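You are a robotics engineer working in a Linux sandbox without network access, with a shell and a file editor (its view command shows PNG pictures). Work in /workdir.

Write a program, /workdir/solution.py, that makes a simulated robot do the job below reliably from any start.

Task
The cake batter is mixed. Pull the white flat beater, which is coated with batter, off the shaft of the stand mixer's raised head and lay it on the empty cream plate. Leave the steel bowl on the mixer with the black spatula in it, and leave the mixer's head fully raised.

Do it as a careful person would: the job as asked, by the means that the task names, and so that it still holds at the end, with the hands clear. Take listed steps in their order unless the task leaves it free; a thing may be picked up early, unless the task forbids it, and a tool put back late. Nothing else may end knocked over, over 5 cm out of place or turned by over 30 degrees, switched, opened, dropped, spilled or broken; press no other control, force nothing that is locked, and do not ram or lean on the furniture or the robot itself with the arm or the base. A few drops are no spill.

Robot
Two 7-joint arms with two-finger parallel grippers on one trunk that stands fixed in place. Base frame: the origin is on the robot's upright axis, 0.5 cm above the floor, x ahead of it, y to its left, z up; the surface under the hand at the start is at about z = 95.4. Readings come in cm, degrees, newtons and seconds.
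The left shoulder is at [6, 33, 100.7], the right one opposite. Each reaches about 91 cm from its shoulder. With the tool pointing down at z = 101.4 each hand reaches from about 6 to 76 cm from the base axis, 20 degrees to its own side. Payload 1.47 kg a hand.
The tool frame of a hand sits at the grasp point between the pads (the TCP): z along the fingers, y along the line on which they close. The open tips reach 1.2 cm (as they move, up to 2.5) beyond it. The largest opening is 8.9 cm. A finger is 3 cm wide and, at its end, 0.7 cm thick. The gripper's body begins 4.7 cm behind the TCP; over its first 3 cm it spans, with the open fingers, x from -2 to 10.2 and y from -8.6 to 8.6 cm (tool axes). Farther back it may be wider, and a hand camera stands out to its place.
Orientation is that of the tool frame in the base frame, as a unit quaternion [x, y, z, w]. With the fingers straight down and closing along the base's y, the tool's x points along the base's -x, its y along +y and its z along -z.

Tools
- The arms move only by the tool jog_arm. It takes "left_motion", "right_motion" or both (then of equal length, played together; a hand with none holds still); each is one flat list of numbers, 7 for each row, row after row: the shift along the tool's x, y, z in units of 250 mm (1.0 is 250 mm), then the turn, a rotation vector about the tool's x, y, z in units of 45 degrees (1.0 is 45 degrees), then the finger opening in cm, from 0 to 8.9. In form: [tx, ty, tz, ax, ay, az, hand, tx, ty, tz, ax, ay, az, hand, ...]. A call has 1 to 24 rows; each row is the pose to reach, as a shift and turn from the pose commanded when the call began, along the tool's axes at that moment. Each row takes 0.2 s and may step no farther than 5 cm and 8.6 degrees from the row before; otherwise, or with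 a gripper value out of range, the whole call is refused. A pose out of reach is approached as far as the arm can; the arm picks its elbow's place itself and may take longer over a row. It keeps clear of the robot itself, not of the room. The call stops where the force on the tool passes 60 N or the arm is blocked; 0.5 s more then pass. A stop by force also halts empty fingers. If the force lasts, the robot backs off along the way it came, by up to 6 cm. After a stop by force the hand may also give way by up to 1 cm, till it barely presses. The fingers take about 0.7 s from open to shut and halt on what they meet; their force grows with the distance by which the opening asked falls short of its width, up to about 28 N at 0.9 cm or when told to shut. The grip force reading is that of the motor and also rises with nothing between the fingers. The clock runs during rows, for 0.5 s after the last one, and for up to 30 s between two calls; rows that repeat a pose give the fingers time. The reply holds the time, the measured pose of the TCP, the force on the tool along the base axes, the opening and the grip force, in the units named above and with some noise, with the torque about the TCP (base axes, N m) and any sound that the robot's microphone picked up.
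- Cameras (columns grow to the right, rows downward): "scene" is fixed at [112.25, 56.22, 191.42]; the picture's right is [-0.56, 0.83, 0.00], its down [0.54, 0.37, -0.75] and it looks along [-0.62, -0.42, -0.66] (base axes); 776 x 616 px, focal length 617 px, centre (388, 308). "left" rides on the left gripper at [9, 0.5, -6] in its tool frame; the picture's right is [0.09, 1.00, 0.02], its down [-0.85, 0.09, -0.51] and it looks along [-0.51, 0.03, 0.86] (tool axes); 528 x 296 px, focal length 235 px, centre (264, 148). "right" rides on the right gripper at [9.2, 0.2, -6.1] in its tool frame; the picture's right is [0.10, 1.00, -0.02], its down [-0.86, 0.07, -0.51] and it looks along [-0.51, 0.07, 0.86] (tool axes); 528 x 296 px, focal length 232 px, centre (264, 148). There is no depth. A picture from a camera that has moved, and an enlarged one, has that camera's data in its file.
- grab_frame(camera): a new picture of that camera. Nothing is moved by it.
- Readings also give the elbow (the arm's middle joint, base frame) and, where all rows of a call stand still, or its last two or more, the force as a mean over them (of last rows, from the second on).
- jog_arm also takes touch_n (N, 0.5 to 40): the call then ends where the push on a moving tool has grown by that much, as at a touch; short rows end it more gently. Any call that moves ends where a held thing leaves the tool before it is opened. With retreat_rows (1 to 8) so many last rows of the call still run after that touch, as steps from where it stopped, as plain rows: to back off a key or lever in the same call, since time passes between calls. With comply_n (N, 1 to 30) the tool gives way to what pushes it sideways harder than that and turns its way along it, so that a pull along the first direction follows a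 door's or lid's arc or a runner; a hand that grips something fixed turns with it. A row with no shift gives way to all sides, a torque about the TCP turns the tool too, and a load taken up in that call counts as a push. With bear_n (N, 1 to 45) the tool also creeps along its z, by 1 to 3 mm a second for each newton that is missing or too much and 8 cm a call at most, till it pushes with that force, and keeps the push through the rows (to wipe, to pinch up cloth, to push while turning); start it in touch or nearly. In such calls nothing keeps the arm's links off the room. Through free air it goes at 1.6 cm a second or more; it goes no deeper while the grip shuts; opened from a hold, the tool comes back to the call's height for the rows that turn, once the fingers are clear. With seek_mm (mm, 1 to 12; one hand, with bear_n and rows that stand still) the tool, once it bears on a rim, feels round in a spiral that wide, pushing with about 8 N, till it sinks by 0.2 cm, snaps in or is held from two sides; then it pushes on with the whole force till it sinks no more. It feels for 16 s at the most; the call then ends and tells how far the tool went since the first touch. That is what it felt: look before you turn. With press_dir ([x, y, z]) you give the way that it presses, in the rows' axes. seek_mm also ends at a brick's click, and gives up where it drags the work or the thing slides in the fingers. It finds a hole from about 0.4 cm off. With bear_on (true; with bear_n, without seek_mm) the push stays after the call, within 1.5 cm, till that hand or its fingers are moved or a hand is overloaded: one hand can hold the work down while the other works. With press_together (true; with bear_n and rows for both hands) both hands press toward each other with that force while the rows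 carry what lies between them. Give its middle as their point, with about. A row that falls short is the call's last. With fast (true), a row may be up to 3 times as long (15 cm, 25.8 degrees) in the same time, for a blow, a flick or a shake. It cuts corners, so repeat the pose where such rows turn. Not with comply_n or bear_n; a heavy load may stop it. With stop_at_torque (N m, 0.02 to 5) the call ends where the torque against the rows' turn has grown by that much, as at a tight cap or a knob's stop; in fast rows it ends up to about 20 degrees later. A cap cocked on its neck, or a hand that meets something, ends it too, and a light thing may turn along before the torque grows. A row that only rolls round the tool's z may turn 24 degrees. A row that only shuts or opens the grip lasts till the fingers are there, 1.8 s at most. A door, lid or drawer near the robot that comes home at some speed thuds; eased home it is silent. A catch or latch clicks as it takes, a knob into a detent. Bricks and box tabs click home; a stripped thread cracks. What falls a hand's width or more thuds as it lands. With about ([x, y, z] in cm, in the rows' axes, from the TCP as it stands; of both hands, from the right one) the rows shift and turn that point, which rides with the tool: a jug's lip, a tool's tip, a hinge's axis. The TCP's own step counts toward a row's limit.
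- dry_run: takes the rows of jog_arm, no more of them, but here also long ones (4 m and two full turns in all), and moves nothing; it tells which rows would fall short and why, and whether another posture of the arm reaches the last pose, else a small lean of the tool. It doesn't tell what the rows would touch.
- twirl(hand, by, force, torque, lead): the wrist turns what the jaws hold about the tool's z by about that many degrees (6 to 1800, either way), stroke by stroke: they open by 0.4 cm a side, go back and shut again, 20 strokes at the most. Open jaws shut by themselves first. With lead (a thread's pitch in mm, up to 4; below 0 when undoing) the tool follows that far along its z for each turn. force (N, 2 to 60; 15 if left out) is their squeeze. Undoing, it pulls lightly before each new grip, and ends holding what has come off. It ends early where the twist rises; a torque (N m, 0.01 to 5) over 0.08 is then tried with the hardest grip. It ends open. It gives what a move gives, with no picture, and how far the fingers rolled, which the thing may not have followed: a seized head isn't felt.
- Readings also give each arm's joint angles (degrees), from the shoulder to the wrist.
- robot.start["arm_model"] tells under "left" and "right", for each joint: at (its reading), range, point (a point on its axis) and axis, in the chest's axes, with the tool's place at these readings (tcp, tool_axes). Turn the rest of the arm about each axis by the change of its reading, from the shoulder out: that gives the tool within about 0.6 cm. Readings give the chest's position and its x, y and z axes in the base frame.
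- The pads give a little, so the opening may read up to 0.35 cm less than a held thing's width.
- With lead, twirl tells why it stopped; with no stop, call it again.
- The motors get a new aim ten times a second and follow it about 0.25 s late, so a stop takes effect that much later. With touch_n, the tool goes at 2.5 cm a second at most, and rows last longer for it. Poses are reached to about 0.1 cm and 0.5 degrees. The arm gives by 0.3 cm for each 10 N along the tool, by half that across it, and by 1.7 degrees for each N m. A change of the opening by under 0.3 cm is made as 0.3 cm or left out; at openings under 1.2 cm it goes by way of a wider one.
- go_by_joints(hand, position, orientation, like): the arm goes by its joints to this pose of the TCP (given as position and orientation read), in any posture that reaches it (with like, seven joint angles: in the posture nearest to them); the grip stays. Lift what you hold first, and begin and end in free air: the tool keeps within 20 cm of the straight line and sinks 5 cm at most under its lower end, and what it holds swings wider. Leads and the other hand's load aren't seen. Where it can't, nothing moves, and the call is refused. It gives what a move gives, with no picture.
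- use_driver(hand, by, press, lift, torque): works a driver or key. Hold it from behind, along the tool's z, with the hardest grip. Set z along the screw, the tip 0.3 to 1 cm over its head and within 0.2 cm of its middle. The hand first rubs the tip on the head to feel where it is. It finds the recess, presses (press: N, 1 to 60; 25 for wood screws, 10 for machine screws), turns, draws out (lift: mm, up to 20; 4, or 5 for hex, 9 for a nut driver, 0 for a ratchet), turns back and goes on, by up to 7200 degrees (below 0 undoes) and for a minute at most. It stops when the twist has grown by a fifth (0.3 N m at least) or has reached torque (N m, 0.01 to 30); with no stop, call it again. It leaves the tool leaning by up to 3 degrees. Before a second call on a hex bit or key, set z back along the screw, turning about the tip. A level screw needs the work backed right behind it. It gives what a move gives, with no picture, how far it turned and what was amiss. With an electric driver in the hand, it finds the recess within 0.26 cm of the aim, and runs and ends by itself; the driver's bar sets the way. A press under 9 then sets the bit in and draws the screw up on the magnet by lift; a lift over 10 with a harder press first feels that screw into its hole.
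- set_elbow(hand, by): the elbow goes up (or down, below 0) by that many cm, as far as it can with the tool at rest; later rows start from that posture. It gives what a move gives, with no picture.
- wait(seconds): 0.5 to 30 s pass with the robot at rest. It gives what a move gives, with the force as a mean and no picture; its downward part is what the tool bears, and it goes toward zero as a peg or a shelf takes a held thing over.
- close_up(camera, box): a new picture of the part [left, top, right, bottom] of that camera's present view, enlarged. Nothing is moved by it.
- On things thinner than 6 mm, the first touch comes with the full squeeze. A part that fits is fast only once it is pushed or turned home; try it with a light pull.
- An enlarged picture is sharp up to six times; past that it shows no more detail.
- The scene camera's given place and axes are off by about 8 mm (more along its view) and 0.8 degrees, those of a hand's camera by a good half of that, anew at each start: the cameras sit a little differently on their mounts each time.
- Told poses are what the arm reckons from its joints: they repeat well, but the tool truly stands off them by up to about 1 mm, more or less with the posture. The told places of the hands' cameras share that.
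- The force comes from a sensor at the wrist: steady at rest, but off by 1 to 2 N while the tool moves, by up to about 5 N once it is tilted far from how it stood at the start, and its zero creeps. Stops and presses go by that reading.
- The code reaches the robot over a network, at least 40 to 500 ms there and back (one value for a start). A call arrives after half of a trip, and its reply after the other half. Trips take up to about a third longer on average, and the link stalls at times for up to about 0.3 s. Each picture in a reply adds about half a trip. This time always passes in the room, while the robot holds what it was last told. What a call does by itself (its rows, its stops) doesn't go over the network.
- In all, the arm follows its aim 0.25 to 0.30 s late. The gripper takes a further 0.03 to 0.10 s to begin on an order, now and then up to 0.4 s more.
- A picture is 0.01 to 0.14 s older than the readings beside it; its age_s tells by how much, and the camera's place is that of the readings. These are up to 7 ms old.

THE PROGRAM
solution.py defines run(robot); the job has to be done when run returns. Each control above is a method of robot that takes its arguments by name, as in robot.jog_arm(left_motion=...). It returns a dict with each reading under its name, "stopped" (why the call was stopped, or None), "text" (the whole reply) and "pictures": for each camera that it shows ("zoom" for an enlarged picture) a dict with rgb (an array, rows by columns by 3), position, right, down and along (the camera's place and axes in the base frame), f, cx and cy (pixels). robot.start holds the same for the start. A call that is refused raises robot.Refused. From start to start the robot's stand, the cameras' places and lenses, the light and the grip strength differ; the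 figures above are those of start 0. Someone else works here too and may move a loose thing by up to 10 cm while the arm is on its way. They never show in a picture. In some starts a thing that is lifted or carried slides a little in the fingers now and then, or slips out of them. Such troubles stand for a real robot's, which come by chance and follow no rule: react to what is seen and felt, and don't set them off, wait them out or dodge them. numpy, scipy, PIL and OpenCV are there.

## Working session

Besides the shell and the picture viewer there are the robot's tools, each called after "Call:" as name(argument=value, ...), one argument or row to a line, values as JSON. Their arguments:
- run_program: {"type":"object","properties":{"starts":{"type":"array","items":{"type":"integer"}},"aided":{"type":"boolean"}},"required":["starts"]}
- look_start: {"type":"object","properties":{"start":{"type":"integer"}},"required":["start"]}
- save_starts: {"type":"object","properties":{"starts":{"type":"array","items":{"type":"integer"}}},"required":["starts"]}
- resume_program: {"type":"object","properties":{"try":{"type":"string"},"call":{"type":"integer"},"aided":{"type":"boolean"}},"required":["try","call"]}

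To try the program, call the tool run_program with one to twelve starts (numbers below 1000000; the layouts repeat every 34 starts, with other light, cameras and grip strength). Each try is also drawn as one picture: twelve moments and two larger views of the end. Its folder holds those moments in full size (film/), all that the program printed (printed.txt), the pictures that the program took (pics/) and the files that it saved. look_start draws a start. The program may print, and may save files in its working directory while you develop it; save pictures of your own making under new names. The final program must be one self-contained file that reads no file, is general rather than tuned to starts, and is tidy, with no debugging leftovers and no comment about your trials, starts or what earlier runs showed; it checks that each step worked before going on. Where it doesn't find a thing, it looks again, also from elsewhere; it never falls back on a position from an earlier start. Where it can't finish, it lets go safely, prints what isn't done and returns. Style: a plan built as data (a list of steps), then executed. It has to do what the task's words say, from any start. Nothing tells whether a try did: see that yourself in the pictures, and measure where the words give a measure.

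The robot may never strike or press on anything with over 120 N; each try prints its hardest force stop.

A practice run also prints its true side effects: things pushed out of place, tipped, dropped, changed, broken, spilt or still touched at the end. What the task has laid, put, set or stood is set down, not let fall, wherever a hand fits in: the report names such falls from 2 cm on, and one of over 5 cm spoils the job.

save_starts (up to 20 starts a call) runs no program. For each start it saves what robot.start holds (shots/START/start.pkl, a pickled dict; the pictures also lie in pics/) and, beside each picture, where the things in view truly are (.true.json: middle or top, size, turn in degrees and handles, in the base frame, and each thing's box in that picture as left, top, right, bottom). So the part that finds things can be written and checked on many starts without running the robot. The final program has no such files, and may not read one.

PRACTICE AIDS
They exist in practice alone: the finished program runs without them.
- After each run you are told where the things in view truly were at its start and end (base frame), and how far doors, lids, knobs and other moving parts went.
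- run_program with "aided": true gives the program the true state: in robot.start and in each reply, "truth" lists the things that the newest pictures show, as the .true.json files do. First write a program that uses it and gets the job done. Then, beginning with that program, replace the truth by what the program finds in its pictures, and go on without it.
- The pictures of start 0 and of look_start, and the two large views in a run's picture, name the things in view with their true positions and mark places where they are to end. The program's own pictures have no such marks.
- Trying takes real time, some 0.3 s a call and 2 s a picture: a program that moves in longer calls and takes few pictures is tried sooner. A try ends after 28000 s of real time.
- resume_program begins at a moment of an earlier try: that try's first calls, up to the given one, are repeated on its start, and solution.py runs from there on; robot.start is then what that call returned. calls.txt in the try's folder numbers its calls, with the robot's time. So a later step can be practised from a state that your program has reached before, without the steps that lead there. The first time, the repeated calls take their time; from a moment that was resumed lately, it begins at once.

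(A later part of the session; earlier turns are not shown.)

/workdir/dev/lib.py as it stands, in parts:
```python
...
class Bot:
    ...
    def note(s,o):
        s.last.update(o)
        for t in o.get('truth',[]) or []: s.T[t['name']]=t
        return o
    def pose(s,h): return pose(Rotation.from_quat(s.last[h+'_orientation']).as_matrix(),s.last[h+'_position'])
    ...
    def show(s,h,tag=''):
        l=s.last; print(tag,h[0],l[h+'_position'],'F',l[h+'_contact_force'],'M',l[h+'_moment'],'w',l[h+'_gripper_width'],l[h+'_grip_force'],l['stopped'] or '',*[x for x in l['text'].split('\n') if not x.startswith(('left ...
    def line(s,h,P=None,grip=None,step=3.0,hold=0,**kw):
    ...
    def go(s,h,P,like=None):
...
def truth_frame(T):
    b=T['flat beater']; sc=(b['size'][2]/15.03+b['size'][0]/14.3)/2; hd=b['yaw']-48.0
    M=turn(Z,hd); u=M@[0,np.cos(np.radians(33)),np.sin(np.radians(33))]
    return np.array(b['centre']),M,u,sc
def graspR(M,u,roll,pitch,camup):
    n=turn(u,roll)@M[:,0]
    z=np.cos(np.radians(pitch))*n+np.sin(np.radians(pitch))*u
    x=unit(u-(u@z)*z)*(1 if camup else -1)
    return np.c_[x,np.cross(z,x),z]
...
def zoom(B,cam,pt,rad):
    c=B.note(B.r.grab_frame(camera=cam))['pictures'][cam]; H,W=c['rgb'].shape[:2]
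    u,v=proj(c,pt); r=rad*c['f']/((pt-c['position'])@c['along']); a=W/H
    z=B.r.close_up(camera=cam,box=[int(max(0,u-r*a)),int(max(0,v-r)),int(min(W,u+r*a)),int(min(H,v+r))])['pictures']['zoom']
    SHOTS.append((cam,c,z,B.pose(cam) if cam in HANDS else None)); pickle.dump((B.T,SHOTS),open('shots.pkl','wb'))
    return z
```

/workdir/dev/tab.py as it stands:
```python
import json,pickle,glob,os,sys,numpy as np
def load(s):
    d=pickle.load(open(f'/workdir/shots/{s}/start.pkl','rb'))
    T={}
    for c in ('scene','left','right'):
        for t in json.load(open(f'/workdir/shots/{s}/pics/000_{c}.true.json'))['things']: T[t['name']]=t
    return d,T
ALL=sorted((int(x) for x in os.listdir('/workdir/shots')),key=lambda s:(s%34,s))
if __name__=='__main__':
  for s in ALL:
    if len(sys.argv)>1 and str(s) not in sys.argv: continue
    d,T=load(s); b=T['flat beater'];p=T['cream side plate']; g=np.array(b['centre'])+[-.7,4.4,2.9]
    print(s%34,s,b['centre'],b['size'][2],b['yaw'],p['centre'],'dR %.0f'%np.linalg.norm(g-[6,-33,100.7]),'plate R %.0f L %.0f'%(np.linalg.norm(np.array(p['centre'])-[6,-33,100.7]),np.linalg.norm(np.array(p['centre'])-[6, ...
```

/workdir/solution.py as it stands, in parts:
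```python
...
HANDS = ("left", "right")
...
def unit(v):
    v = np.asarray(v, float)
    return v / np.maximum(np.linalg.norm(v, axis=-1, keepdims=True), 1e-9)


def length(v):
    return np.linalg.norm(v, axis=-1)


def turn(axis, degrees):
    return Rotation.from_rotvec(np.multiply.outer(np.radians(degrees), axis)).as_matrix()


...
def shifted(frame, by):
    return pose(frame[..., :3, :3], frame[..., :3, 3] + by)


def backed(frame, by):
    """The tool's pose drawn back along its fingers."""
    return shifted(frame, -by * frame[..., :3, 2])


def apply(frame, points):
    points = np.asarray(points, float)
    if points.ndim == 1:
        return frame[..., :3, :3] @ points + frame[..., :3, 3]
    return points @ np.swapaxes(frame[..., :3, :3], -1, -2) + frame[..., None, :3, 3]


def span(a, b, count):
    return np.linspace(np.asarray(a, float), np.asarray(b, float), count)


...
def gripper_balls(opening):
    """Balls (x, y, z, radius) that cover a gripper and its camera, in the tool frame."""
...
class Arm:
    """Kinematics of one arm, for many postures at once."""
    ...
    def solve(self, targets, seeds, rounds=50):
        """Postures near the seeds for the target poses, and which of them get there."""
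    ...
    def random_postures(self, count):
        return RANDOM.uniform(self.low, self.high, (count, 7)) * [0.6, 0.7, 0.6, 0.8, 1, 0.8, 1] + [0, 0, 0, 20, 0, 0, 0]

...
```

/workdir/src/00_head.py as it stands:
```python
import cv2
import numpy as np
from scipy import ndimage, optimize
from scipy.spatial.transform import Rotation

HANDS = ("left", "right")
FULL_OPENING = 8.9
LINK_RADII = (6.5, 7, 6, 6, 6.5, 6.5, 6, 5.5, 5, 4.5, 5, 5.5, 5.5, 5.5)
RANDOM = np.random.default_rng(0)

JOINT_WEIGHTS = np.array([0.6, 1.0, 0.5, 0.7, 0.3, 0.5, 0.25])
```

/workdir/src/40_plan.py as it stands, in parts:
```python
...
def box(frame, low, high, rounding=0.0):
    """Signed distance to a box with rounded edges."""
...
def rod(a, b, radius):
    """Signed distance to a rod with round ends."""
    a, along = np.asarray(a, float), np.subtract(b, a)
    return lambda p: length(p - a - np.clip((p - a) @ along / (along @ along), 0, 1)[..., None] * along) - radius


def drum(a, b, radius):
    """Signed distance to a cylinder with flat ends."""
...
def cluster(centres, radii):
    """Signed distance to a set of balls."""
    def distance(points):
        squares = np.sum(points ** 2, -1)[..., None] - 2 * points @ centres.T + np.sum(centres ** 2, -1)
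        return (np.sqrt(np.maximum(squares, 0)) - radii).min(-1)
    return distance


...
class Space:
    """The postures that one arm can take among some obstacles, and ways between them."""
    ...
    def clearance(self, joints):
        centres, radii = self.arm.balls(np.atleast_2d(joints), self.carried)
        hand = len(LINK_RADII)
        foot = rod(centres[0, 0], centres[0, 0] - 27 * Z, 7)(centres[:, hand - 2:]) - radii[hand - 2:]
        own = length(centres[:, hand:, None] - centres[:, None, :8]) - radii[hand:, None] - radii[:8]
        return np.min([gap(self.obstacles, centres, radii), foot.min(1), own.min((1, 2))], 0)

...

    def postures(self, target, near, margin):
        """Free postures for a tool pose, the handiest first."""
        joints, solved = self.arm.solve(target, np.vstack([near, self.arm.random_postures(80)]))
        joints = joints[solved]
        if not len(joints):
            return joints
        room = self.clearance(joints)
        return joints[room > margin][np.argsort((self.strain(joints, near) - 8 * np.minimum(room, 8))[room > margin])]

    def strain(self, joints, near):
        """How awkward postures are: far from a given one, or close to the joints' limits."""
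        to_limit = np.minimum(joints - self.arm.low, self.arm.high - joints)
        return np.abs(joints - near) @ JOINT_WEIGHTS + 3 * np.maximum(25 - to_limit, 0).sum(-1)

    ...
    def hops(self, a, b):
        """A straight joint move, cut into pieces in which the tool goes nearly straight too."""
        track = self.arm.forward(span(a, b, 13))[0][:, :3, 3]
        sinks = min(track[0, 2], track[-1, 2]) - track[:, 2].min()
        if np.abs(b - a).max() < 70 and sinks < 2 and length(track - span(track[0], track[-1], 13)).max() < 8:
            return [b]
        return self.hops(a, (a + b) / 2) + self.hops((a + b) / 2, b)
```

Call:
run_program(
  starts=[10],
  aided=true,
)

```text
start 10: the program ran to its end; ended at 31 s after 20 calls; force stops 0; side effects: none; picture: runs/008_start10/film.png
truly, at the start (base frame, cm): flat beater middle [65.3, 21.4, 126.4], turned 60.0 degrees; cream side plate middle [79.1, -14.2, 98.8], turned -64.0 degrees; mixer gear hub middle [63.7, 29.1, 133.4], turned to 0.0 degrees (shut 0.0, open 360.0); beater shaft middle [63.9, 28.1, 130.8], turned to 0.0 degrees (shut 0.0, open 360.0); vanilla bottle cap middle [58.7, -62.1, 115.0], turned 140.0 degrees; mixer head middle [61.4, 39.7, 129.7], turned to 57.0 degrees (shut 0.0, open 57.0); vanilla bottle middle [58.7, -62.1, 106.0], turned 140.0 degrees; wire whisk middle [69.7, -37.8, 99.5], turned 79.0 degrees; rubber spatula middle [64.0, 13.2, 113.9], turned -99.0 degrees
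truly, at the end (base frame, cm): flat beater middle [65.3, 21.4, 126.4], turned 60.0 degrees; cream side plate middle [79.1, -14.2, 98.8], turned -64.0 degrees; mixer gear hub middle [63.7, 29.1, 133.4], turned to 0.0 degrees (shut 0.0, open 360.0); beater shaft middle [63.9, 28.1, 130.8], turned to 0.0 degrees (shut 0.0, open 360.0); rubber spatula middle [64.0, 13.2, 113.9], turned -99.0 degrees; mixer head middle [61.4, 39.7, 129.7], turned to 57.0 degrees (shut 0.0, open 57.0); steel mixing bowl middle [65.6, 20.0, 109.0], turned 94.0 degrees
truly, parts that move: mixer gear hub turns from 0 (shut) to 360 (open) degrees: 0 at the start, 0 to 0 on the way, 0 at the end; beater shaft turns from 0 (shut) to 360 (open) degrees: 0 at the start, 0 to 0 on the way, 0 at the end; mixer head turns from 0 (shut) to 57 (open) degrees: 57 at the start, 57 to 57 on the way, 57 at the end
null [  73.  -45.  -31.   98.  -25.  120. -144.] [-1.  0.  0.  0.  1. -0. -1.] 1.3 1.2
null [  89.  -52.  -33.   97.  -32.  126. -133.] [-2.  1.  0.  0.  1. -1. -1.] 2.5 0.9
null [ 101.  -58.  -31.   95.  -37.  132. -124.] [-2.  1. -0.  0.  1. -1. -2.] 3.6 0.8
lin [  83.  -51.  -23.  101.  -26.  107. -100.] [-2.  1.  0.  0.  1. -1. -1.] 5.1 1.1
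lin [ 67. -46. -15. 105. -17.  82. -75.] [-2.  1.  1. -0.  1. -0. -1.] 6.5 1.3
lin [ 51. -41.  -7. 110.  -8.  58. -50.] [-1. -0.  1.  0.  1. -0. -0.] 7.9 1.1
lin [ 36. -35.   2. 115.   1.  34. -25.] [-1.  0.  0. -0.  1.  0. -0.] 9.3 1.1
lin [ 20. -30.  10. 120.  10.  10.   0.] [ 2.  0. -1.  0. -2. -0.  2.] 10.8 1.0
null [ 19. -30.  11. 120.  13.  10.  -2.] [ 1.  0. -1.  0. -2. -0.  2.] 11.7 0.9
null [ 17. -30.  13. 120.  16.  10.  -5.] [ 1.  0. -1.  0. -2. -0.  2.] 12.7 0.7
still [ 17.9 -30.1  11.9 119.9  14.1  10.2  -3.2] [-4.1, -35.1, 128.58]
still [ 17.9 -30.1  11.9 119.9  14.1  10.2  -3.2] [-4.1, -35.1, 128.58]
still [ 17.9 -30.1  11.9 119.9  14.1  10.2  -3.2] [-4.1, -35.1, 128.58]
jog [ 16.4 -28.7  12.4 113.7  13.1  15.   -2.2] [-3.5, -34.59, 128.89]
jog [ 17.9 -30.2  11.9 119.9  14.1  10.2  -3.2] [-4.1, -35.09, 128.58]
jog [ 16.5 -28.8  12.3 113.7  13.1  15.   -2.2] [-3.5, -34.7, 128.91]
jog [ 18.  -30.2  11.8 119.9  14.   10.2  -3.2] [-4.09, -35.22, 128.59]
right hand would fall short: row 3 (row 3: the arm is stretched; short by 16.0 cm and 0.0 degrees; no clear posture reaches the last pose from here) ['stopped', 'text', 'right hand would fall short', 'truth', 'pictures']
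every row is in reach
 r [48.52, -6.52, 139.15] F [0.1, 0.6, -0.2] M [-0.01, -0.02, -0.06] w 8.88 0.1 
[ 18.  -30.2  11.8 119.9  14.   10.2  -3.2] [-4.09, -35.22, 128.59]
```

View /workdir/dev/m1.png

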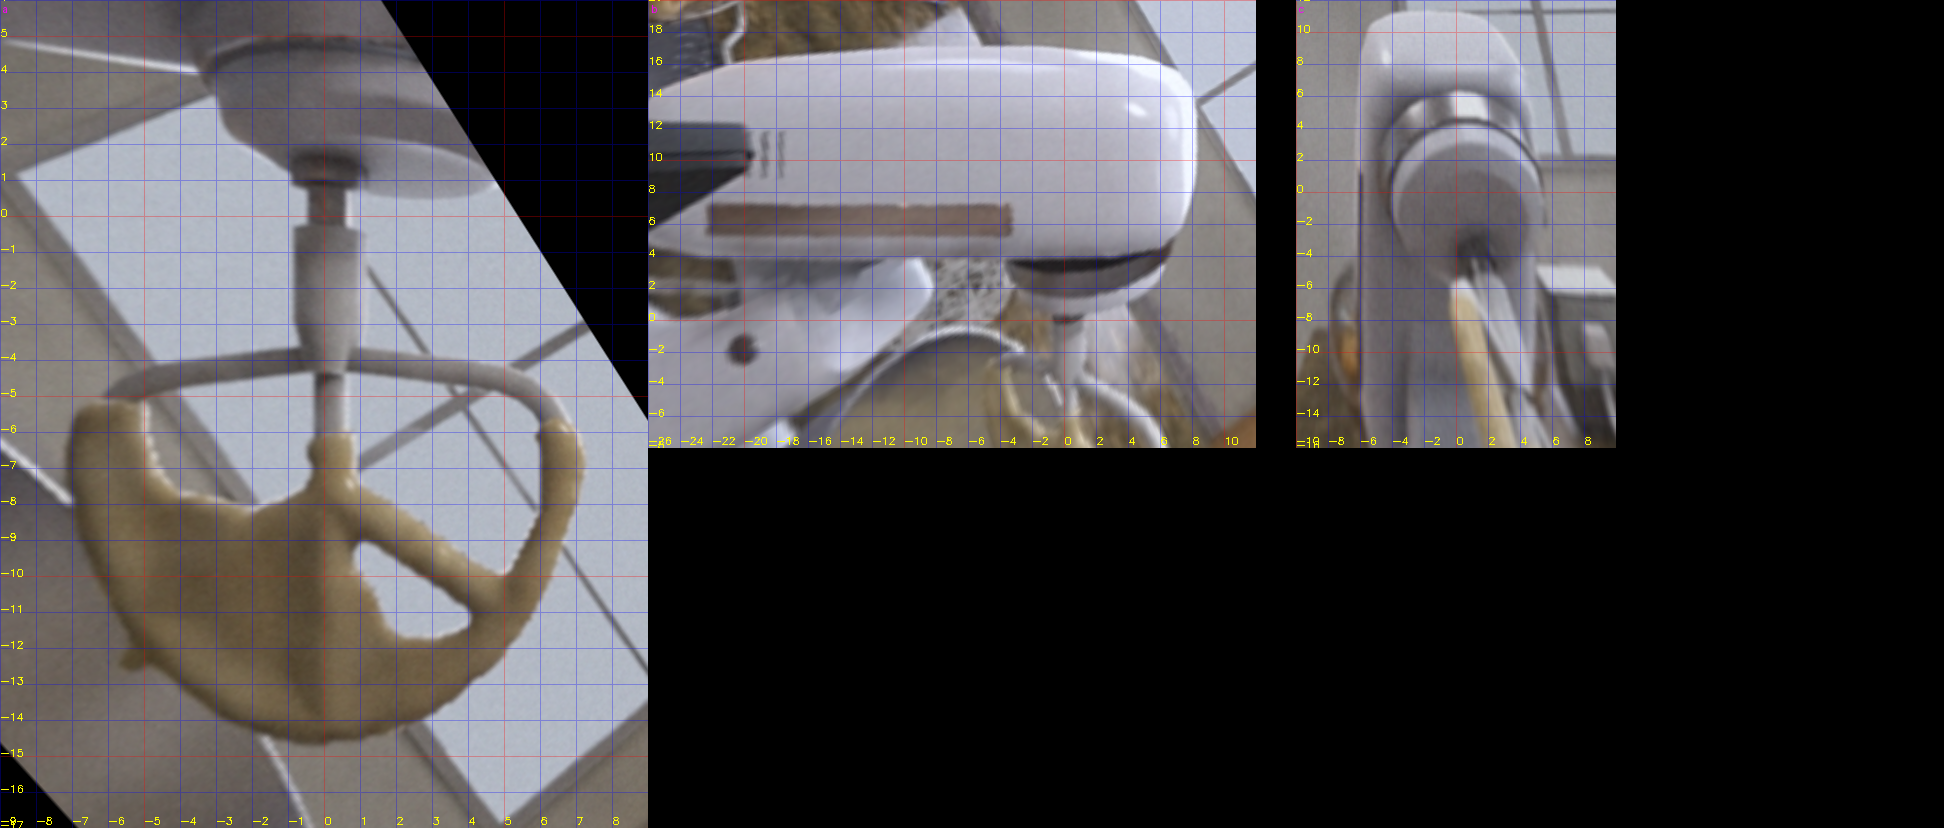

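```bash
cd /workdir; sed -i 's/np.abs(b - a).max() < 70/np.abs(b - a).max() < 30/' src/40_plan.py
cat > dev/e4.py <<'E'
def run(robot):
    B=Bot(robot); c,M,u,sc=truth_frame(B.T); top=c+7.5*sc*u; ex=M[:,0]; w=np.cross(ex,u)
    H=pose(np.c_[ex,u,w],top); F=pose(M,top); S=lambda *a: np.array(a)*sc
    B.obs=[box(H,S(-6,4.5,-24),S(6,15.5,8.3),2),drum(apply(F,S(0,-7.7,-34)),apply(F,S(0,-7.7,-12)),11.2*sc),rod(apply(F,S(-2.9,-14,-16.6)),apply(F,S(-5.8,-21.8,-4.8)),1.5),
           rod(c,c-u,7.5*sc),box(F,S(-6,3,-34),S(6,20,-6)),box(F,S(-20,30,-40),S(20,70,12)),box(F,S(-30,-200,-90),S(100,200,-32))]
    # brace
    z=unit(ex+0.25*u+0.2*w); x=unit(-w+(w@z)*z); tip=apply(H,S(-2,4.6,-6.3))
    Pb=pose(np.c_[x,np.cross(z,x),z],tip-2.5*z-u*2.0)
    g=top-1.6*sc*u; R=graspR(M,u,20,35,True); P=pose(R,g-1.5*R[:,2])
    B.line('left',grip=0)
    B.go('left',backed(Pb,12)); zoom(B,'left',top,8)
    B.line('left',Pb,touch_n=6); B.show('left','in')
    B.line('left',shifted(Pb,u*3),touch_n=5,step=0.2); B.show('left','touch'); print(apply(np.linalg.inv(H),apply(B.pose('left'),[0,0,2.5])))
    B.line('right',grip=5)
    B.go('right',backed(P,14)); zoom(B,'right',top,8)
    B.line('right',P,touch_n=8); B.show('right','in')
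    B.line('right',grip=0,hold=3); B.show('right','shut'); B.show('left')
    zoom(B,'scene',top,14)
    for k in range(1,13):
        o=B.note(robot.jog_arm(right_motion=sum([[*(R.T@(-u*0.35*min(j,2)/2)/25),0,0,0,0] for j in range(1,5)],[]))); B.show('right','pull%d'%k); print('    ',B.last['left_contact_force'],'axial %.1f'%(u@B.last['right_contact_force']))
    zoom(B,'right',top,8); zoom(B,'scene',top,14)
E
cat src/{00,10,30,40}*.py dev/lib.py dev/e4.py > solution.py
```

```text
(no output)
```

Call:
run_program(
  starts=[10],
  aided=true,
)

```text
start 10: the program ran to its end; ended at 64 s after 46 calls; force stops 0; side effects: mixer head was changed; mixer head is still touched; beater is still touched; picture: runs/009_start10/film.png
truly, at the start (base frame, cm): flat beater middle [65.3, 21.4, 126.4], turned 60.0 degrees; cream side plate middle [79.1, -14.2, 98.8], turned -64.0 degrees; mixer gear hub middle [63.7, 29.1, 133.4], turned to 0.0 degrees (shut 0.0, open 360.0); beater shaft middle [63.9, 28.1, 130.8], turned to 0.0 degrees (shut 0.0, open 360.0); vanilla bottle cap middle [58.7, -62.1, 115.0], turned 140.0 degrees; mixer head middle [61.4, 39.7, 129.7], turned to 57.0 degrees (shut 0.0, open 57.0); vanilla bottle middle [58.7, -62.1, 106.0], turned 140.0 degrees; wire whisk middle [69.7, -37.8, 99.5], turned 79.0 degrees; rubber spatula middle [64.0, 13.2, 113.9], turned -99.0 degrees
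truly, at the end (base frame, cm): flat beater middle [66.2, 19.5, 123.7], turned 106.0 degrees; cream side plate middle [79.1, -14.2, 98.8], turned -64.0 degrees; beater shaft middle [64.8, 25.9, 128.9], turned to -42.6 degrees (shut 0.0, open 360.0); mixer gear hub middle [64.2, 26.3, 131.5], turned to -17.8 degrees (shut 0.0, open 360.0); mixer head middle [61.9, 37.4, 130.1], turned to 45.5 degrees (shut 0.0, open 57.0); rubber spatula middle [64.0, 13.2, 113.9], turned -99.0 degrees; steel mixing bowl middle [65.6, 20.0, 109.0], turned 94.0 degrees; stand mixer middle [63.4, 29.6, 108.7], turned 102.0 degrees; glass jar lid middle [58.9, 71.6, 132.7], turned 94.0 degrees; pistachio cookie middle [94.6, 45.2, 110.2], turned -126.0 degrees; pistachio cookie middle [94.8, 45.4, 108.9], turned 94.0 degrees; pistachio cookie middle [100.3, 40.8, 110.5], turned 81.0 degrees
truly, parts that move: mixer gear hub turns from 0 (shut) to 360 (open) degrees: 0 at the start, -19.8 to 0 on the way, -17.8 at the end; beater shaft turns from 0 (shut) to 360 (open) degrees: 0 at the start, -47.6 to 0 on the way, -42.6 at the end; mixer head turns from 0 (shut) to 57 (open) degrees: 57 at the start, 45.5 to 57 on the way, 45.5 at the end
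go left 1 8 [  19.  -46.    3.  156. -130.   53.  -80.] cpu 0.0 0.4 0.6 1.9 3.3 2.0 0.3 0.6 0.4 
in l [58.64, 31.85, 125.91] F [1.4, 1.6, -1.0] M [0.15, -0.23, -0.16] w 0.0 15.1 
touch l [58.26, 33.21, 126.85] F [1.3, 0.5, -1.2] M [0.15, -0.23, -0.18] w 0.0 15.0 stopped in row 14 (left hand): the force on the tool changed by as much as was asked; the commanded pose now lies on the row's line, as far along as the tool got stopped in row 14 (left hand): the force on the tool changed by as much as was asked; the commanded pose now lies on the row's line, as far along as the tool got
[-2.04882474  4.26077185 -6.23638696]
go right 2 10 [ 46.  11. -11. 106. -29. -36. -24.] cpu 0.1 1.1 0.5 1.6 1.0 0.4 2.0 3.1 5.3 6.3 0.9 
in r [63.38, 25.06, 129.59] F [-0.4, -0.1, 0.2] M [-0.02, 0.02, -0.03] w 4.99 0.0 
shut r [63.39, 25.02, 129.62] F [0.0, -0.9, 0.6] M [0.09, -0.01, -0.01] w 2.0 20.7 
 l [58.25, 33.21, 126.81] F [2.0, -1.3, -0.8] M [0.14, -0.22, -0.22] w 0.0 15.2 
pull1 r [63.39, 25.02, 129.61] F [4.4, 5.8, 3.9] M [0.13, -0.04, -0.05] w 2.0 21.0 
     [1.8, -1.7, -0.6] axial 6.1
pull2 r [63.37, 24.97, 129.55] F [5.8, 10.2, 5.8] M [0.21, -0.09, -0.06] w 2.0 20.7 
     [0.6, -2.3, -0.6] axial 10.5
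pull3 r [63.43, 24.69, 129.32] F [7.1, 12.4, 6.4] M [0.23, -0.08, -0.03] w 2.0 21.2 
     [1.5, -4.1, -1.0] axial 12.4
pull4 r [63.47, 24.43, 129.07] F [4.7, 10.6, 5.8] M [0.21, -0.05, -0.01] w 2.0 20.3 
     [2.8, -5.6, -0.9] axial 11.0
pull5 r [63.55, 24.19, 128.85] F [4.1, 11.4, 5.1] M [0.26, -0.06, -0.04] w 2.0 21.2 
     [4.0, -7.3, -1.1] axial 11.4
pull6 r [63.59, 23.89, 128.57] F [3.8, 11.2, 4.1] M [0.26, -0.05, -0.06] w 2.0 21.2 
     [4.8, -9.8, -1.4] axial 10.8
pull7 r [63.64, 23.63, 128.31] F [3.5, 11.6, 3.5] M [0.24, -0.01, -0.06] w 2.0 21.0 
     [5.9, -11.4, -1.8] axial 10.8
pull8 r [63.67, 23.42, 128.11] F [3.9, 12.7, 3.9] M [0.25, 0.0, -0.01] w 2.0 21.3 
     [6.9, -12.7, -1.8] axial 11.9
pull9 r [63.71, 23.27, 127.92] F [5.4, 15.1, 4.2] M [0.25, 0.01, -0.05] w 2.0 21.3 
     [7.2, -14.0, -2.1] axial 13.7
pull10 r [63.76, 23.12, 127.73] F [6.0, 17.0, 4.8] M [0.38, -0.01, -0.01] w 2.0 20.9 
     [8.2, -15.6, -2.5] axial 15.5
pull11 r [63.78, 22.9, 127.51] F [6.2, 19.2, 4.5] M [0.43, 0.01, 0.03] w 2.0 20.7 
     [8.0, -17.3, -3.2] axial 17.1
pull12 r [63.8, 22.73, 127.29] F [6.1, 20.7, 4.8] M [0.36, 0.05, 0.01] w 2.0 21.1 
     [8.1, -18.5, -3.7] axial 18.5
```

```bash
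cd /workdir; python3 - <<'E'
s=open('dev/e4.py').read()
a=s.index("    z=unit(ex+0.25"); b=s.index("    g=top-1.6")
s=s[:a]+"""    z=unit(ex-0.45*w); x=unit(w-(w@z)*z); tip=apply(H,S(0,11.5,8.2)); Rb=np.c_[x,np.cross(z,x),z]
    Pb=pose(Rb,tip-2.5*z+1.5*x+w*3.0)
"""+s[b:]
a=s.index("    B.go('left'"); b=s.index("    B.line('right',grip=5)")
s=s[:a]+"""    B.go('left',Pb)
    B.line('left',shifted(Pb,-w*5),touch_n=5,step=0.2); B.show('left','touch'); print(apply(np.linalg.inv(H),apply(B.pose('left'),[-1.5,0,2.5])))
    B.line('left',hold=10,bear_n=20,bear_on=True,press_dir=(Rb.T@unit(-w+0.3*u)).tolist()); B.show('left','bear')
"""+s[b:]
s=s.replace("""B.show('right','pull%d'%k); print('    ',B.last['left_contact_force'],'axial %.1f'%(u@B.last['right_contact_force']))""","""print(*[(apply(np.linalg.inv(H),B.last[h+'_position']).round(2).tolist(),(H[:3,:3].T@B.last[h+'_contact_force']).round(1).tolist()) for h in HANDS],B.last['right_gripper_width'],*[x for x in o['text'].split('\\n') if not x.startswith(('left','right','chest','t:'))])""").replace('range(1,13)','range(1,17)')
open('dev/e4.py','w').write(s)
s=open('dev/lib.py').read()
s=s.replace("l['stopped'] or '',*[x for","*[x[:110] for")
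open('dev/lib.py','w').write(s)
E
cat src/{00,10,30,40}*.py dev/lib.py dev/e4.py > solution.py
```

```text
(no output)
```

Call:
run_program(
  starts=[10],
  aided=true,
)

```text
start 10: the program ran to its end; ended at 73 s after 48 calls; force stops 0; side effects: mixer head is still touched; beater is still touched; picture: runs/010_start10/film.png
truly, at the start (base frame, cm): flat beater middle [65.3, 21.4, 126.4], turned 60.0 degrees; cream side plate middle [79.1, -14.2, 98.8], turned -64.0 degrees; mixer gear hub middle [63.7, 29.1, 133.4], turned to 0.0 degrees (shut 0.0, open 360.0); beater shaft middle [63.9, 28.1, 130.8], turned to 0.0 degrees (shut 0.0, open 360.0); vanilla bottle cap middle [58.7, -62.1, 115.0], turned 140.0 degrees; mixer head middle [61.4, 39.7, 129.7], turned to 57.0 degrees (shut 0.0, open 57.0); vanilla bottle middle [58.7, -62.1, 106.0], turned 140.0 degrees; wire whisk middle [69.7, -37.8, 99.5], turned 79.0 degrees; rubber spatula middle [64.0, 13.2, 113.9], turned -99.0 degrees
truly, at the end (base frame, cm): flat beater middle [66.8, 17.3, 123.0], turned 111.0 degrees; cream side plate middle [79.1, -14.2, 98.8], turned -64.0 degrees; beater shaft middle [64.1, 28.2, 130.9], turned to -25.8 degrees (shut 0.0, open 360.0); mixer gear hub middle [63.6, 29.2, 133.4], turned to -10.8 degrees (shut 0.0, open 360.0); rubber spatula middle [64.0, 13.3, 113.8], turned -99.0 degrees; mixer head middle [61.4, 39.7, 129.7], turned to 57.0 degrees (shut 0.0, open 57.0); steel mixing bowl middle [65.5, 20.0, 109.0], turned 94.0 degrees; stand mixer middle [63.4, 29.6, 108.7], turned 102.0 degrees; pistachio cookie middle [94.6, 45.2, 110.2], turned -126.0 degrees; pistachio cookie middle [94.8, 45.4, 108.9], turned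 94.0 degrees; glass jar lid middle [58.9, 71.6, 132.7], turned 94.0 degrees; ring biscuit middle [58.6, 61.4, 113.1], turned -141.0 degrees; pistachio cookie middle [100.3, 40.8, 110.5], turned 81.0 degrees
truly, parts that move: mixer gear hub turns from 0 (shut) to 360 (open) degrees: 0 at the start, -21.5 to 0 on the way, -10.8 at the end; beater shaft turns from 0 (shut) to 360 (open) degrees: 0 at the start, -51.7 to 0 on the way, -25.8 at the end; mixer head turns from 0 (shut) to 57 (open) degrees: 57 at the start, 57 to 57 on the way, 57 at the end
go left 2 8 [ 17.  -1.  -0.  66. -47.  62.   9.] cpu 0.1 1.4 1.7 5.1 2.6 3.4 4.6 5.3 5.7 
touch l [61.36, 31.39, 145.08] F [1.3, 0.2, 0.1] M [-0.01, -0.02, -0.02] w 0.0 14.9 stopped in row 23 (left hand): the force on the tool changed by as much as was asked; the commanded pose now l
[-0.08439593 11.56225638  7.52423532]
bear l [61.27, 31.4, 145.04] F [14.7, -9.5, 16.0] M [0.1, -0.49, -0.43] w 0.0 15.5
go right 2 10 [ 52.  12. -19. 106. -30. -36. -22.] cpu 0.1 0.9 0.4 0.6 0.3 0.6 0.1 1.7 4.5 3.1 0.8 
in r [63.41, 25.01, 129.48] F [-0.6, 0.2, 0.2] M [-0.01, 0.0, -0.06] w 4.99 0.2
shut r [63.42, 24.94, 129.55] F [0.2, -0.7, 1.0] M [0.19, -0.04, -0.07] w 2.0 20.9
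 l [61.23, 31.41, 145.04] F [12.8, -9.7, 15.7] M [0.09, -0.42, -0.43] w 0.0 14.8
([-1.91, 11.58, 9.84], [10.1, -1.9, 20.0]) ([-1.1, -2.56, 0.53], [3.2, 5.4, 2.1]) 2.0
([-1.91, 11.59, 9.85], [9.7, -2.0, 20.2]) ([-1.11, -2.56, 0.52], [8.7, 12.6, 0.9]) 2.0
([-1.91, 11.59, 9.85], [10.0, -2.0, 20.2]) ([-1.3, -2.85, 0.46], [5.2, 12.3, -0.0]) 2.0
([-1.91, 11.59, 9.85], [10.8, -1.7, 20.0]) ([-1.36, -3.53, 0.42], [-1.9, 5.2, 0.3]) 2.0
([-1.91, 11.59, 9.85], [9.9, -1.8, 19.7]) ([-1.05, -4.27, 0.45], [-0.3, -0.1, -0.3]) 2.0 heard: pop
([-1.91, 11.59, 9.85], [9.8, -1.7, 19.6]) ([-1.09, -4.54, 0.47], [-0.3, 0.3, -0.6]) 2.0
([-1.93, 11.6, 9.85], [9.8, -1.7, 19.7]) ([-1.11, -4.89, 0.47], [-0.3, -0.1, -0.6]) 2.0
([-1.93, 11.6, 9.85], [9.7, -1.5, 19.7]) ([-1.14, -5.26, 0.41], [-0.3, 0.1, -0.4]) 2.0
([-1.93, 11.61, 9.85], [9.6, -1.5, 19.6]) ([-1.15, -5.55, 0.51], [-0.4, 0.1, -0.4]) 2.0
([-1.93, 11.61, 9.85], [9.7, -1.6, 19.5]) ([-1.15, -6.01, 0.48], [-0.5, 0.5, -0.1]) 2.0
([-1.93, 11.61, 9.85], [9.5, -1.7, 19.5]) ([-1.1, -6.33, 0.45], [-0.3, -0.6, -0.2]) 2.0
([-1.93, 11.61, 9.85], [9.7, -1.5, 19.5]) ([-1.15, -6.64, 0.5], [-0.2, 0.0, -0.2]) 2.0
([-1.93, 11.61, 9.85], [9.7, -1.6, 19.7]) ([-1.16, -7.02, 0.49], [-0.3, 0.1, 0.0]) 2.0
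([-1.93, 11.61, 9.85], [9.6, -1.6, 19.7]) ([-1.1, -7.35, 0.43], [-0.3, -0.0, -0.6]) 2.0
([-1.93, 11.61, 9.85], [9.5, -1.7, 19.6]) ([-1.12, -7.72, 0.48], [-0.1, 0.3, -0.1]) 2.0
([-1.94, 11.61, 9.85], [9.4, -1.6, 19.5]) ([-1.08, -8.05, 0.42], [0.0, 0.3, -0.4]) 2.0
```

```bash
cd /workdir
python3 - <<'E'
s=open('src/40_plan.py').read()
a=s.index("    def postures("); b=s.index("    def strain(")
s=s[:a]+'''    def choose(self, routes, costs, near, margin, tries=24):
        """The best of several routes of tool poses: its index and its postures, or None.

        A route begins with its hardest pose, and the arm must get from each pose to the next without turning over.
        """
        routes = np.asarray(routes)
        index = np.repeat(np.arange(len(routes)), tries)
        seeds = self.arm.random_postures(len(index))
        seeds[::tries] = near
        chain, room = seeds[:, None], np.full(len(index), 8.0)
        for k in range(routes.shape[1]):
            joints, good = self.arm.solve(routes[index, k], chain[:, -1])
            good &= (joints[:, 3] > STRAIGHT_ELBOW) & ((np.abs(joints - chain[:, -1]).max(1) < 60) | (k == 0))
            if good.any():
                room[good] = np.minimum(room[good], self.clearance(joints[good]))
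                good &= room > margin
            if not good.any():
                return None
            index, room, chain = index[good], room[good], np.concatenate([chain, joints[:, None]], 1)[good]
        total = np.broadcast_to(costs, len(routes))[index] + self.strain(chain[:, 1:], near).max(1)
        best = np.argmin(total + 150 / (room - margin + 0.5))
        return index[best], chain[best, 1:]

'''+s[b:]
s=s.replace("""        return np.abs(joints - near) @ JOINT_WEIGHTS + 3 * np.maximum(25 - to_limit, 0).sum(-1)""","""        cramp = np.maximum(25 - to_limit, 0).sum(-1) + np.maximum(STRAIGHT_ELBOW + 25 - joints[..., 3], 0)
        return 0.5 * np.abs(joints - near) @ JOINT_WEIGHTS + 3 * cramp""").replace("far from a given one, or close to the joints' limits","far from a given one, stretched, or close to the joints' limits")
open('src/40_plan.py','w').write(s)
s=open('src/00_head.py').read()
s=s.replace("RANDOM =","STRAIGHT_ELBOW = 35\nRANDOM =")
open('src/00_head.py','w').write(s)
E
cat > src/50_things.py <<'E'
# ---------------------------------------------------------------- the things

class Thing:
    """Something that was found: its frame, and its size against the drawings above."""

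    def __init__(self, frame, scale):
        self.frame, self.scale = frame, scale

    def at(self, *point):
        return apply(self.frame, self.scale * np.array(point, float))


class Beater(Thing):
    """Origin at the sleeve's mouth, x across the blade's plane, y up the shaft."""

    def middle(self):
        return self.at(0, -7.4, 0)

    def balls(self):
        frame = resampled(BLADE_RIM + SHOULDERS, 1.2)[0]
        inside = [(0, a, b) for a in (-7, -9, -11, -12.5) for b in (-3, -1, 1, 3)]
        centres = np.vstack([frame, inside, span((0, -0.8, 0), (0, -5, 0), 5)])
        radii = np.r_[np.full(len(centres) - 5, 0.6), np.ones(5)]
        return np.c_[apply(self.frame, self.scale * centres), self.scale * radii]

    def grasp(self, roll, pitch, below_mouth):
        """A tool pose on the sleeve: rolled round it from square on, and pitched toward its mouth.

        The camera goes on the side where it stands away from the beater.
        """
        z = turn(Y, roll) @ turn(Z, pitch) @ X
        x = unit(Y - z[1] * z) * (1 if pitch > 0 else -1)
        return self.frame @ pose(np.c_[x, np.cross(z, x), z], -below_mouth * self.scale * Y - GRIP_AHEAD * z)


class Mixer(Thing):
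    """Origin at the mouth of the seated beater's sleeve, y level toward the column, z up."""

    def __init__(self, frame, scale):
        super().__init__(frame, scale)
        self.head = Thing(frame @ RAISED_HEAD, scale)
        self.seated = Beater(frame @ SEATED_BEATER, scale)
        self.across, self.up_shaft, self.to_nose = self.head.frame[:3, :3].T
        self.counter = self.at(0, 0, -33.9)[2]

    def block(self, low, high):
        return box(self.frame, self.scale * np.array(low), self.scale * np.array(high))

    def body(self):
        head, s = self.head, self.scale
        return [box(head.frame, s * np.array((-5.9, 4.6, -23)), s * np.array((5.9, 15.4, 7.7)), 2.5),
                drum(head.at(0, 1.6, 1.55), head.at(0, 5, 1.55), 3.7 * s),
                drum(head.at(0, 2.6, 1.55), head.at(0, 5, 1.55), 4.9 * s),
                self.block((-5.5, 3.5, -34), (5.5, 18, -8.5)), self.block((-10.7, -17, -34), (10.7, 21, -30)),
                drum(self.at(0, -7.7, -34), self.at(0, -7.7, -12), 11.2 * s),
                rod(self.at(-2.9, -14, -16.6), self.at(-5.8, -21.8, -4.8), 1.3)]

    def surroundings(self):
        """Room left for whatever else stands on the counter: behind the mixer, beyond it and past the board."""
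        return [self.block((-18, 26, -34), (90, 90, 12)), self.block((20, -8, -34), (90, 90, -16)),
                self.block((-32, -160, -34), (90, -76, -12))]

    def worktop(self, height):
        return self.block((-32, -200, -130), (120, 200, -33.9 + height))

    def press(self, swing, tilt):
        """A tool pose with the edge of the shut fingertips on the nose of the head."""
        z = turn(Z, swing) @ turn(Y, tilt) @ X
        x = unit(Z - z[2] * z)
        return self.head.frame @ pose(np.c_[x, np.cross(z, x), z], self.scale * np.array((0, 11.3, 7.6)) - 2.5 * z + 1.5 * x)


class Plate(Thing):
    """Origin at the middle of the rim."""

    def above(self, points):
        """How high points are over the dish, or over the utensils that may lie round it."""
        radius = length(points[..., :2] - self.frame[:2, 3]) / self.scale
        surface = np.interp(radius, (5.5, 10.4, 12, 14), (-1.5, 0, 0, 4.5))
        return points[..., 2] - self.frame[2, 3] - self.scale * surface


E
cat > src/20_shapes.py <<'E'
# ---------------------------------------------------------------- drawings of the things, in cm

def resampled(corners, spacing):
    """Evenly spaced points along a line through the corners, and its direction at each."""
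    corners = np.array(corners, float)
    run = np.r_[0, np.cumsum(length(np.diff(corners, axis=0)))]
    marks = np.linspace(0, run[-1], max(2, round(run[-1] / spacing)) + 1)
    ends, middles = (np.transpose([np.interp(at, run, c) for c in corners.T])
                     for at in (marks, (marks[1:] + marks[:-1]) / 2))
    return middles, unit(np.diff(ends, axis=0))


def blade(*corners):
    return [(0, up, side) for side, up in corners]


BLADE_RIM = blade((-6.55, -5.7), (-6.7, -7), (-6.4, -8.7), (-5.7, -10.3), (-4.6, -11.9), (-3, -13.3), (-1.5, -14),
                  (0, -14.2), (1.5, -13.95), (3, -13.25), (4.5, -11.95), (5.6, -10.3), (6.35, -8.5), (6.65, -7), (6.5, -6))
SHOULDERS = blade((6.3, -5.5), (5.7, -4.85), (4.7, -4.45), (1, -4), (-1, -4), (-4.7, -4.45), (-5.7, -4.9))
RAISED_HEAD = pose(turn(X, 33))
SEATED_BEATER = RAISED_HEAD @ pose(turn(Y, -26))
GRIP_AHEAD = 1.3


E
cat > dev/t.py <<'E'
exec(open('dev/env.py').read())
def true_things(T):
    c,M,u,sc=truth_frame(T); p=T['cream side plate']
    return Mixer(pose(M,c+7.5*sc*u),sc),Plate(pose(np.eye(3),[*p['centre'][:2],p['foot_top_z'][1]]),p['size'][0]/21)
for s in range(20):
    d,T=load(s); m,pl=true_things(T); A={h:Arm(d,h) for h in HANDS}; t=time.process_time()
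    obs=m.body()+m.surroundings()+[m.worktop(7)]
    opts=[(r,p) for r in range(18,67,8) for p in range(15,50,6)]
    def route(g):
        off=shifted(g,-3.2*m.up_shaft); return [g,backed(g,7),backed(g,15),backed(g,7),off,shifted(off,5*Z-m.frame[:3,1])]
    r=Space(A['right'],gripper_balls(4.5),obs).choose([route(m.seated.grasp(r,p,1.4)) for r,p in opts],[2*r+abs(p-25) for r,p in opts],d['right_joint angles'],0.5)
    print(s,end=' ')
    if r is None: print('none'); continue
    sp=Space(A['right'],gripper_balls(4.5),obs[3:])
    print(opts[r[0]],r[1][0].round(),sp.clearance(r[1]).round(1),end=' ')
    C,rad=A['right'].balls(r[1][:5],gripper_balls(4.5))
    o2=[(a,b) for a in (-30,-15,0,15,30) for b in (15,25,35)]
    sp=Space(A['left'],gripper_balls(0),obs+[cluster(C.reshape(-1,3),np.tile(rad,len(C)))])
    b=sp.choose([[shifted(m.press(*o),m.to_nose*k) for k in (3,7)] for o in o2],[abs(a)+abs(b-25) for a,b in o2],d['left_joint angles'],1.5)
    print(None if b is None else (o2[b[0]],b[1][0].round().tolist()),'%.1f'%(time.process_time()-t))
E
python3 dev/t.py
```

```text
0 (26, 15) [-98. -50. 112.  59. -59.  13.  45.] [2.5 4.2 1.8 4.2 2.7 7.4] ((0, 25), [-38.0, -11.0, 42.0, 78.0, -24.0, 47.0, -3.0]) 0.4
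1 (18, 15) [  58.   23.  -13.   72. -121.   32.   65.] [2.  3.  5.3 3.  1.9 6.9] ((0, 15), [56.0, -5.0, -28.0, 69.0, -57.0, 58.0, 15.0]) 0.4
2 none
3 (18, 15) [  48.   34.    6.   61. -123.   41.   58.] [1.7 2.8 5.2 2.8 1.6 6.6] ((0, 15), [-31.0, -16.0, 34.0, 87.0, -29.0, 35.0, 3.0]) 0.4
4 (26, 15) [  59.   11.   -2.  106. -129.   50.   79.] [1.9 3.8 6.3 3.8 1.7 6.7] ((0, 35), [-21.0, -30.0, 36.0, 103.0, -28.0, 58.0, 14.0]) 0.5
5 (34, 15) [  62.    8.  -17.  109. -132.   38.   84.] [2.7 5.  7.6 5.  2.2 7.2] ((0, 25), [-12.0, -18.0, 37.0, 104.0, -48.0, 44.0, 30.0]) 0.5
6 (26, 15) [  49.   10.    3.  105. -138.   43.   84.] [1.9 3.8 6.3 3.8 1.7 6.7] ((0, 25), [-10.0, -23.0, 33.0, 103.0, -45.0, 54.0, 28.0]) 0.4
7 (26, 27) [ 66.  44. -32.  65.  31. -27. -69.] [3.1 2.4 4.4 2.4 1.8 5.5] ((0, 15), [-81.0, -29.0, 65.0, 75.0, 12.0, 39.0, -18.0]) 0.4
8 (26, 15) [  56.    3.   -1.  116. -135.   49.   83.] [1.8 3.8 6.3 3.8 1.5 6.5] ((0, 35), [-22.0, -28.0, 44.0, 98.0, -31.0, 66.0, 21.0]) 0.5
9 (26, 15) [  53.   20.   10.   98. -134.   51.   79.] [1.7 3.7 6.3 3.7 1.4 6.4] ((0, 35), [27.0, -29.0, 2.0, 111.0, -55.0, 72.0, 31.0]) 0.5
10 (34, 33) [ 59.  47. -32.  60.  -8. -26. -27.] [3.9 2.7 4.3 2.7 2.2 5.5] ((0, 15), [21.0, -10.0, -7.0, 83.0, -52.0, 45.0, 16.0]) 0.5
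11 (26, 21) [  74.   10.  -25.  111. -138.   49.   89.] [2.  2.7 5.2 2.7 1.1 6.1] ((0, 35), [-32.0, -24.0, 49.0, 97.0, -26.0, 54.0, 14.0]) 0.5
12 (26, 27) [-100.  -63.  103.   62.   28.  -15.  -26.] [3.1 2.3 2.6 2.3 1.8 5.2] ((0, 15), [99.0, -31.0, -51.0, 82.0, -87.0, 66.0, 20.0]) 0.4
13 (26, 15) [  53.   11.    8.  104. -126.   52.   73.] [2.  3.9 6.4 3.9 1.8 6.8] ((0, 35), [-20.0, -33.0, 32.0, 102.0, -25.0, 61.0, 9.0]) 0.5
14 (26, 15) [  46.    5.   14.  118. -130.   57.   80.] [1.7 3.8 6.3 3.8 1.5 6.5] ((0, 35), [53.0, -21.0, -6.0, 103.0, -61.0, 80.0, 36.0]) 0.5
15 (18, 15) [-110.  -65.   90.   57.  -15.   -9.   27.] [1.9 2.9 2.4 2.9 1.8 6.8] None 0.4
16 (34, 27) [ 49.  31.   2.  98.  12. -48. -68.] [3.2 3.1 5.5 3.1 1.8 6.8] ((0, 35), [-27.0, -19.0, 43.0, 92.0, -37.0, 65.0, 21.0]) 0.6
17 (26, 21) [  64.    9.   -7.  112. -138.   53.   87.] [2.  2.7 5.2 2.7 1.2 6.1] ((0, 35), [42.0, -23.0, -3.0, 104.0, -58.0, 75.0, 32.0]) 0.5
18 (26, 27) [-101.  -62.  101.   66.   17.  -18.  -14.] [3.  2.3 2.2 2.3 1.7 5. ] ((0, 15), [136.0, -52.0, -46.0, 79.0, -123.0, 90.0, 14.0]) 0.4
19 (26, 15) [  58.    3.   -4.  118. -132.   52.   83.] [1.7 3.8 6.3 3.8 1.5 6.5] ((0, 35), [-24.0, -25.0, 47.0, 98.0, -31.0, 61.0, 21.0]) 0.5
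```

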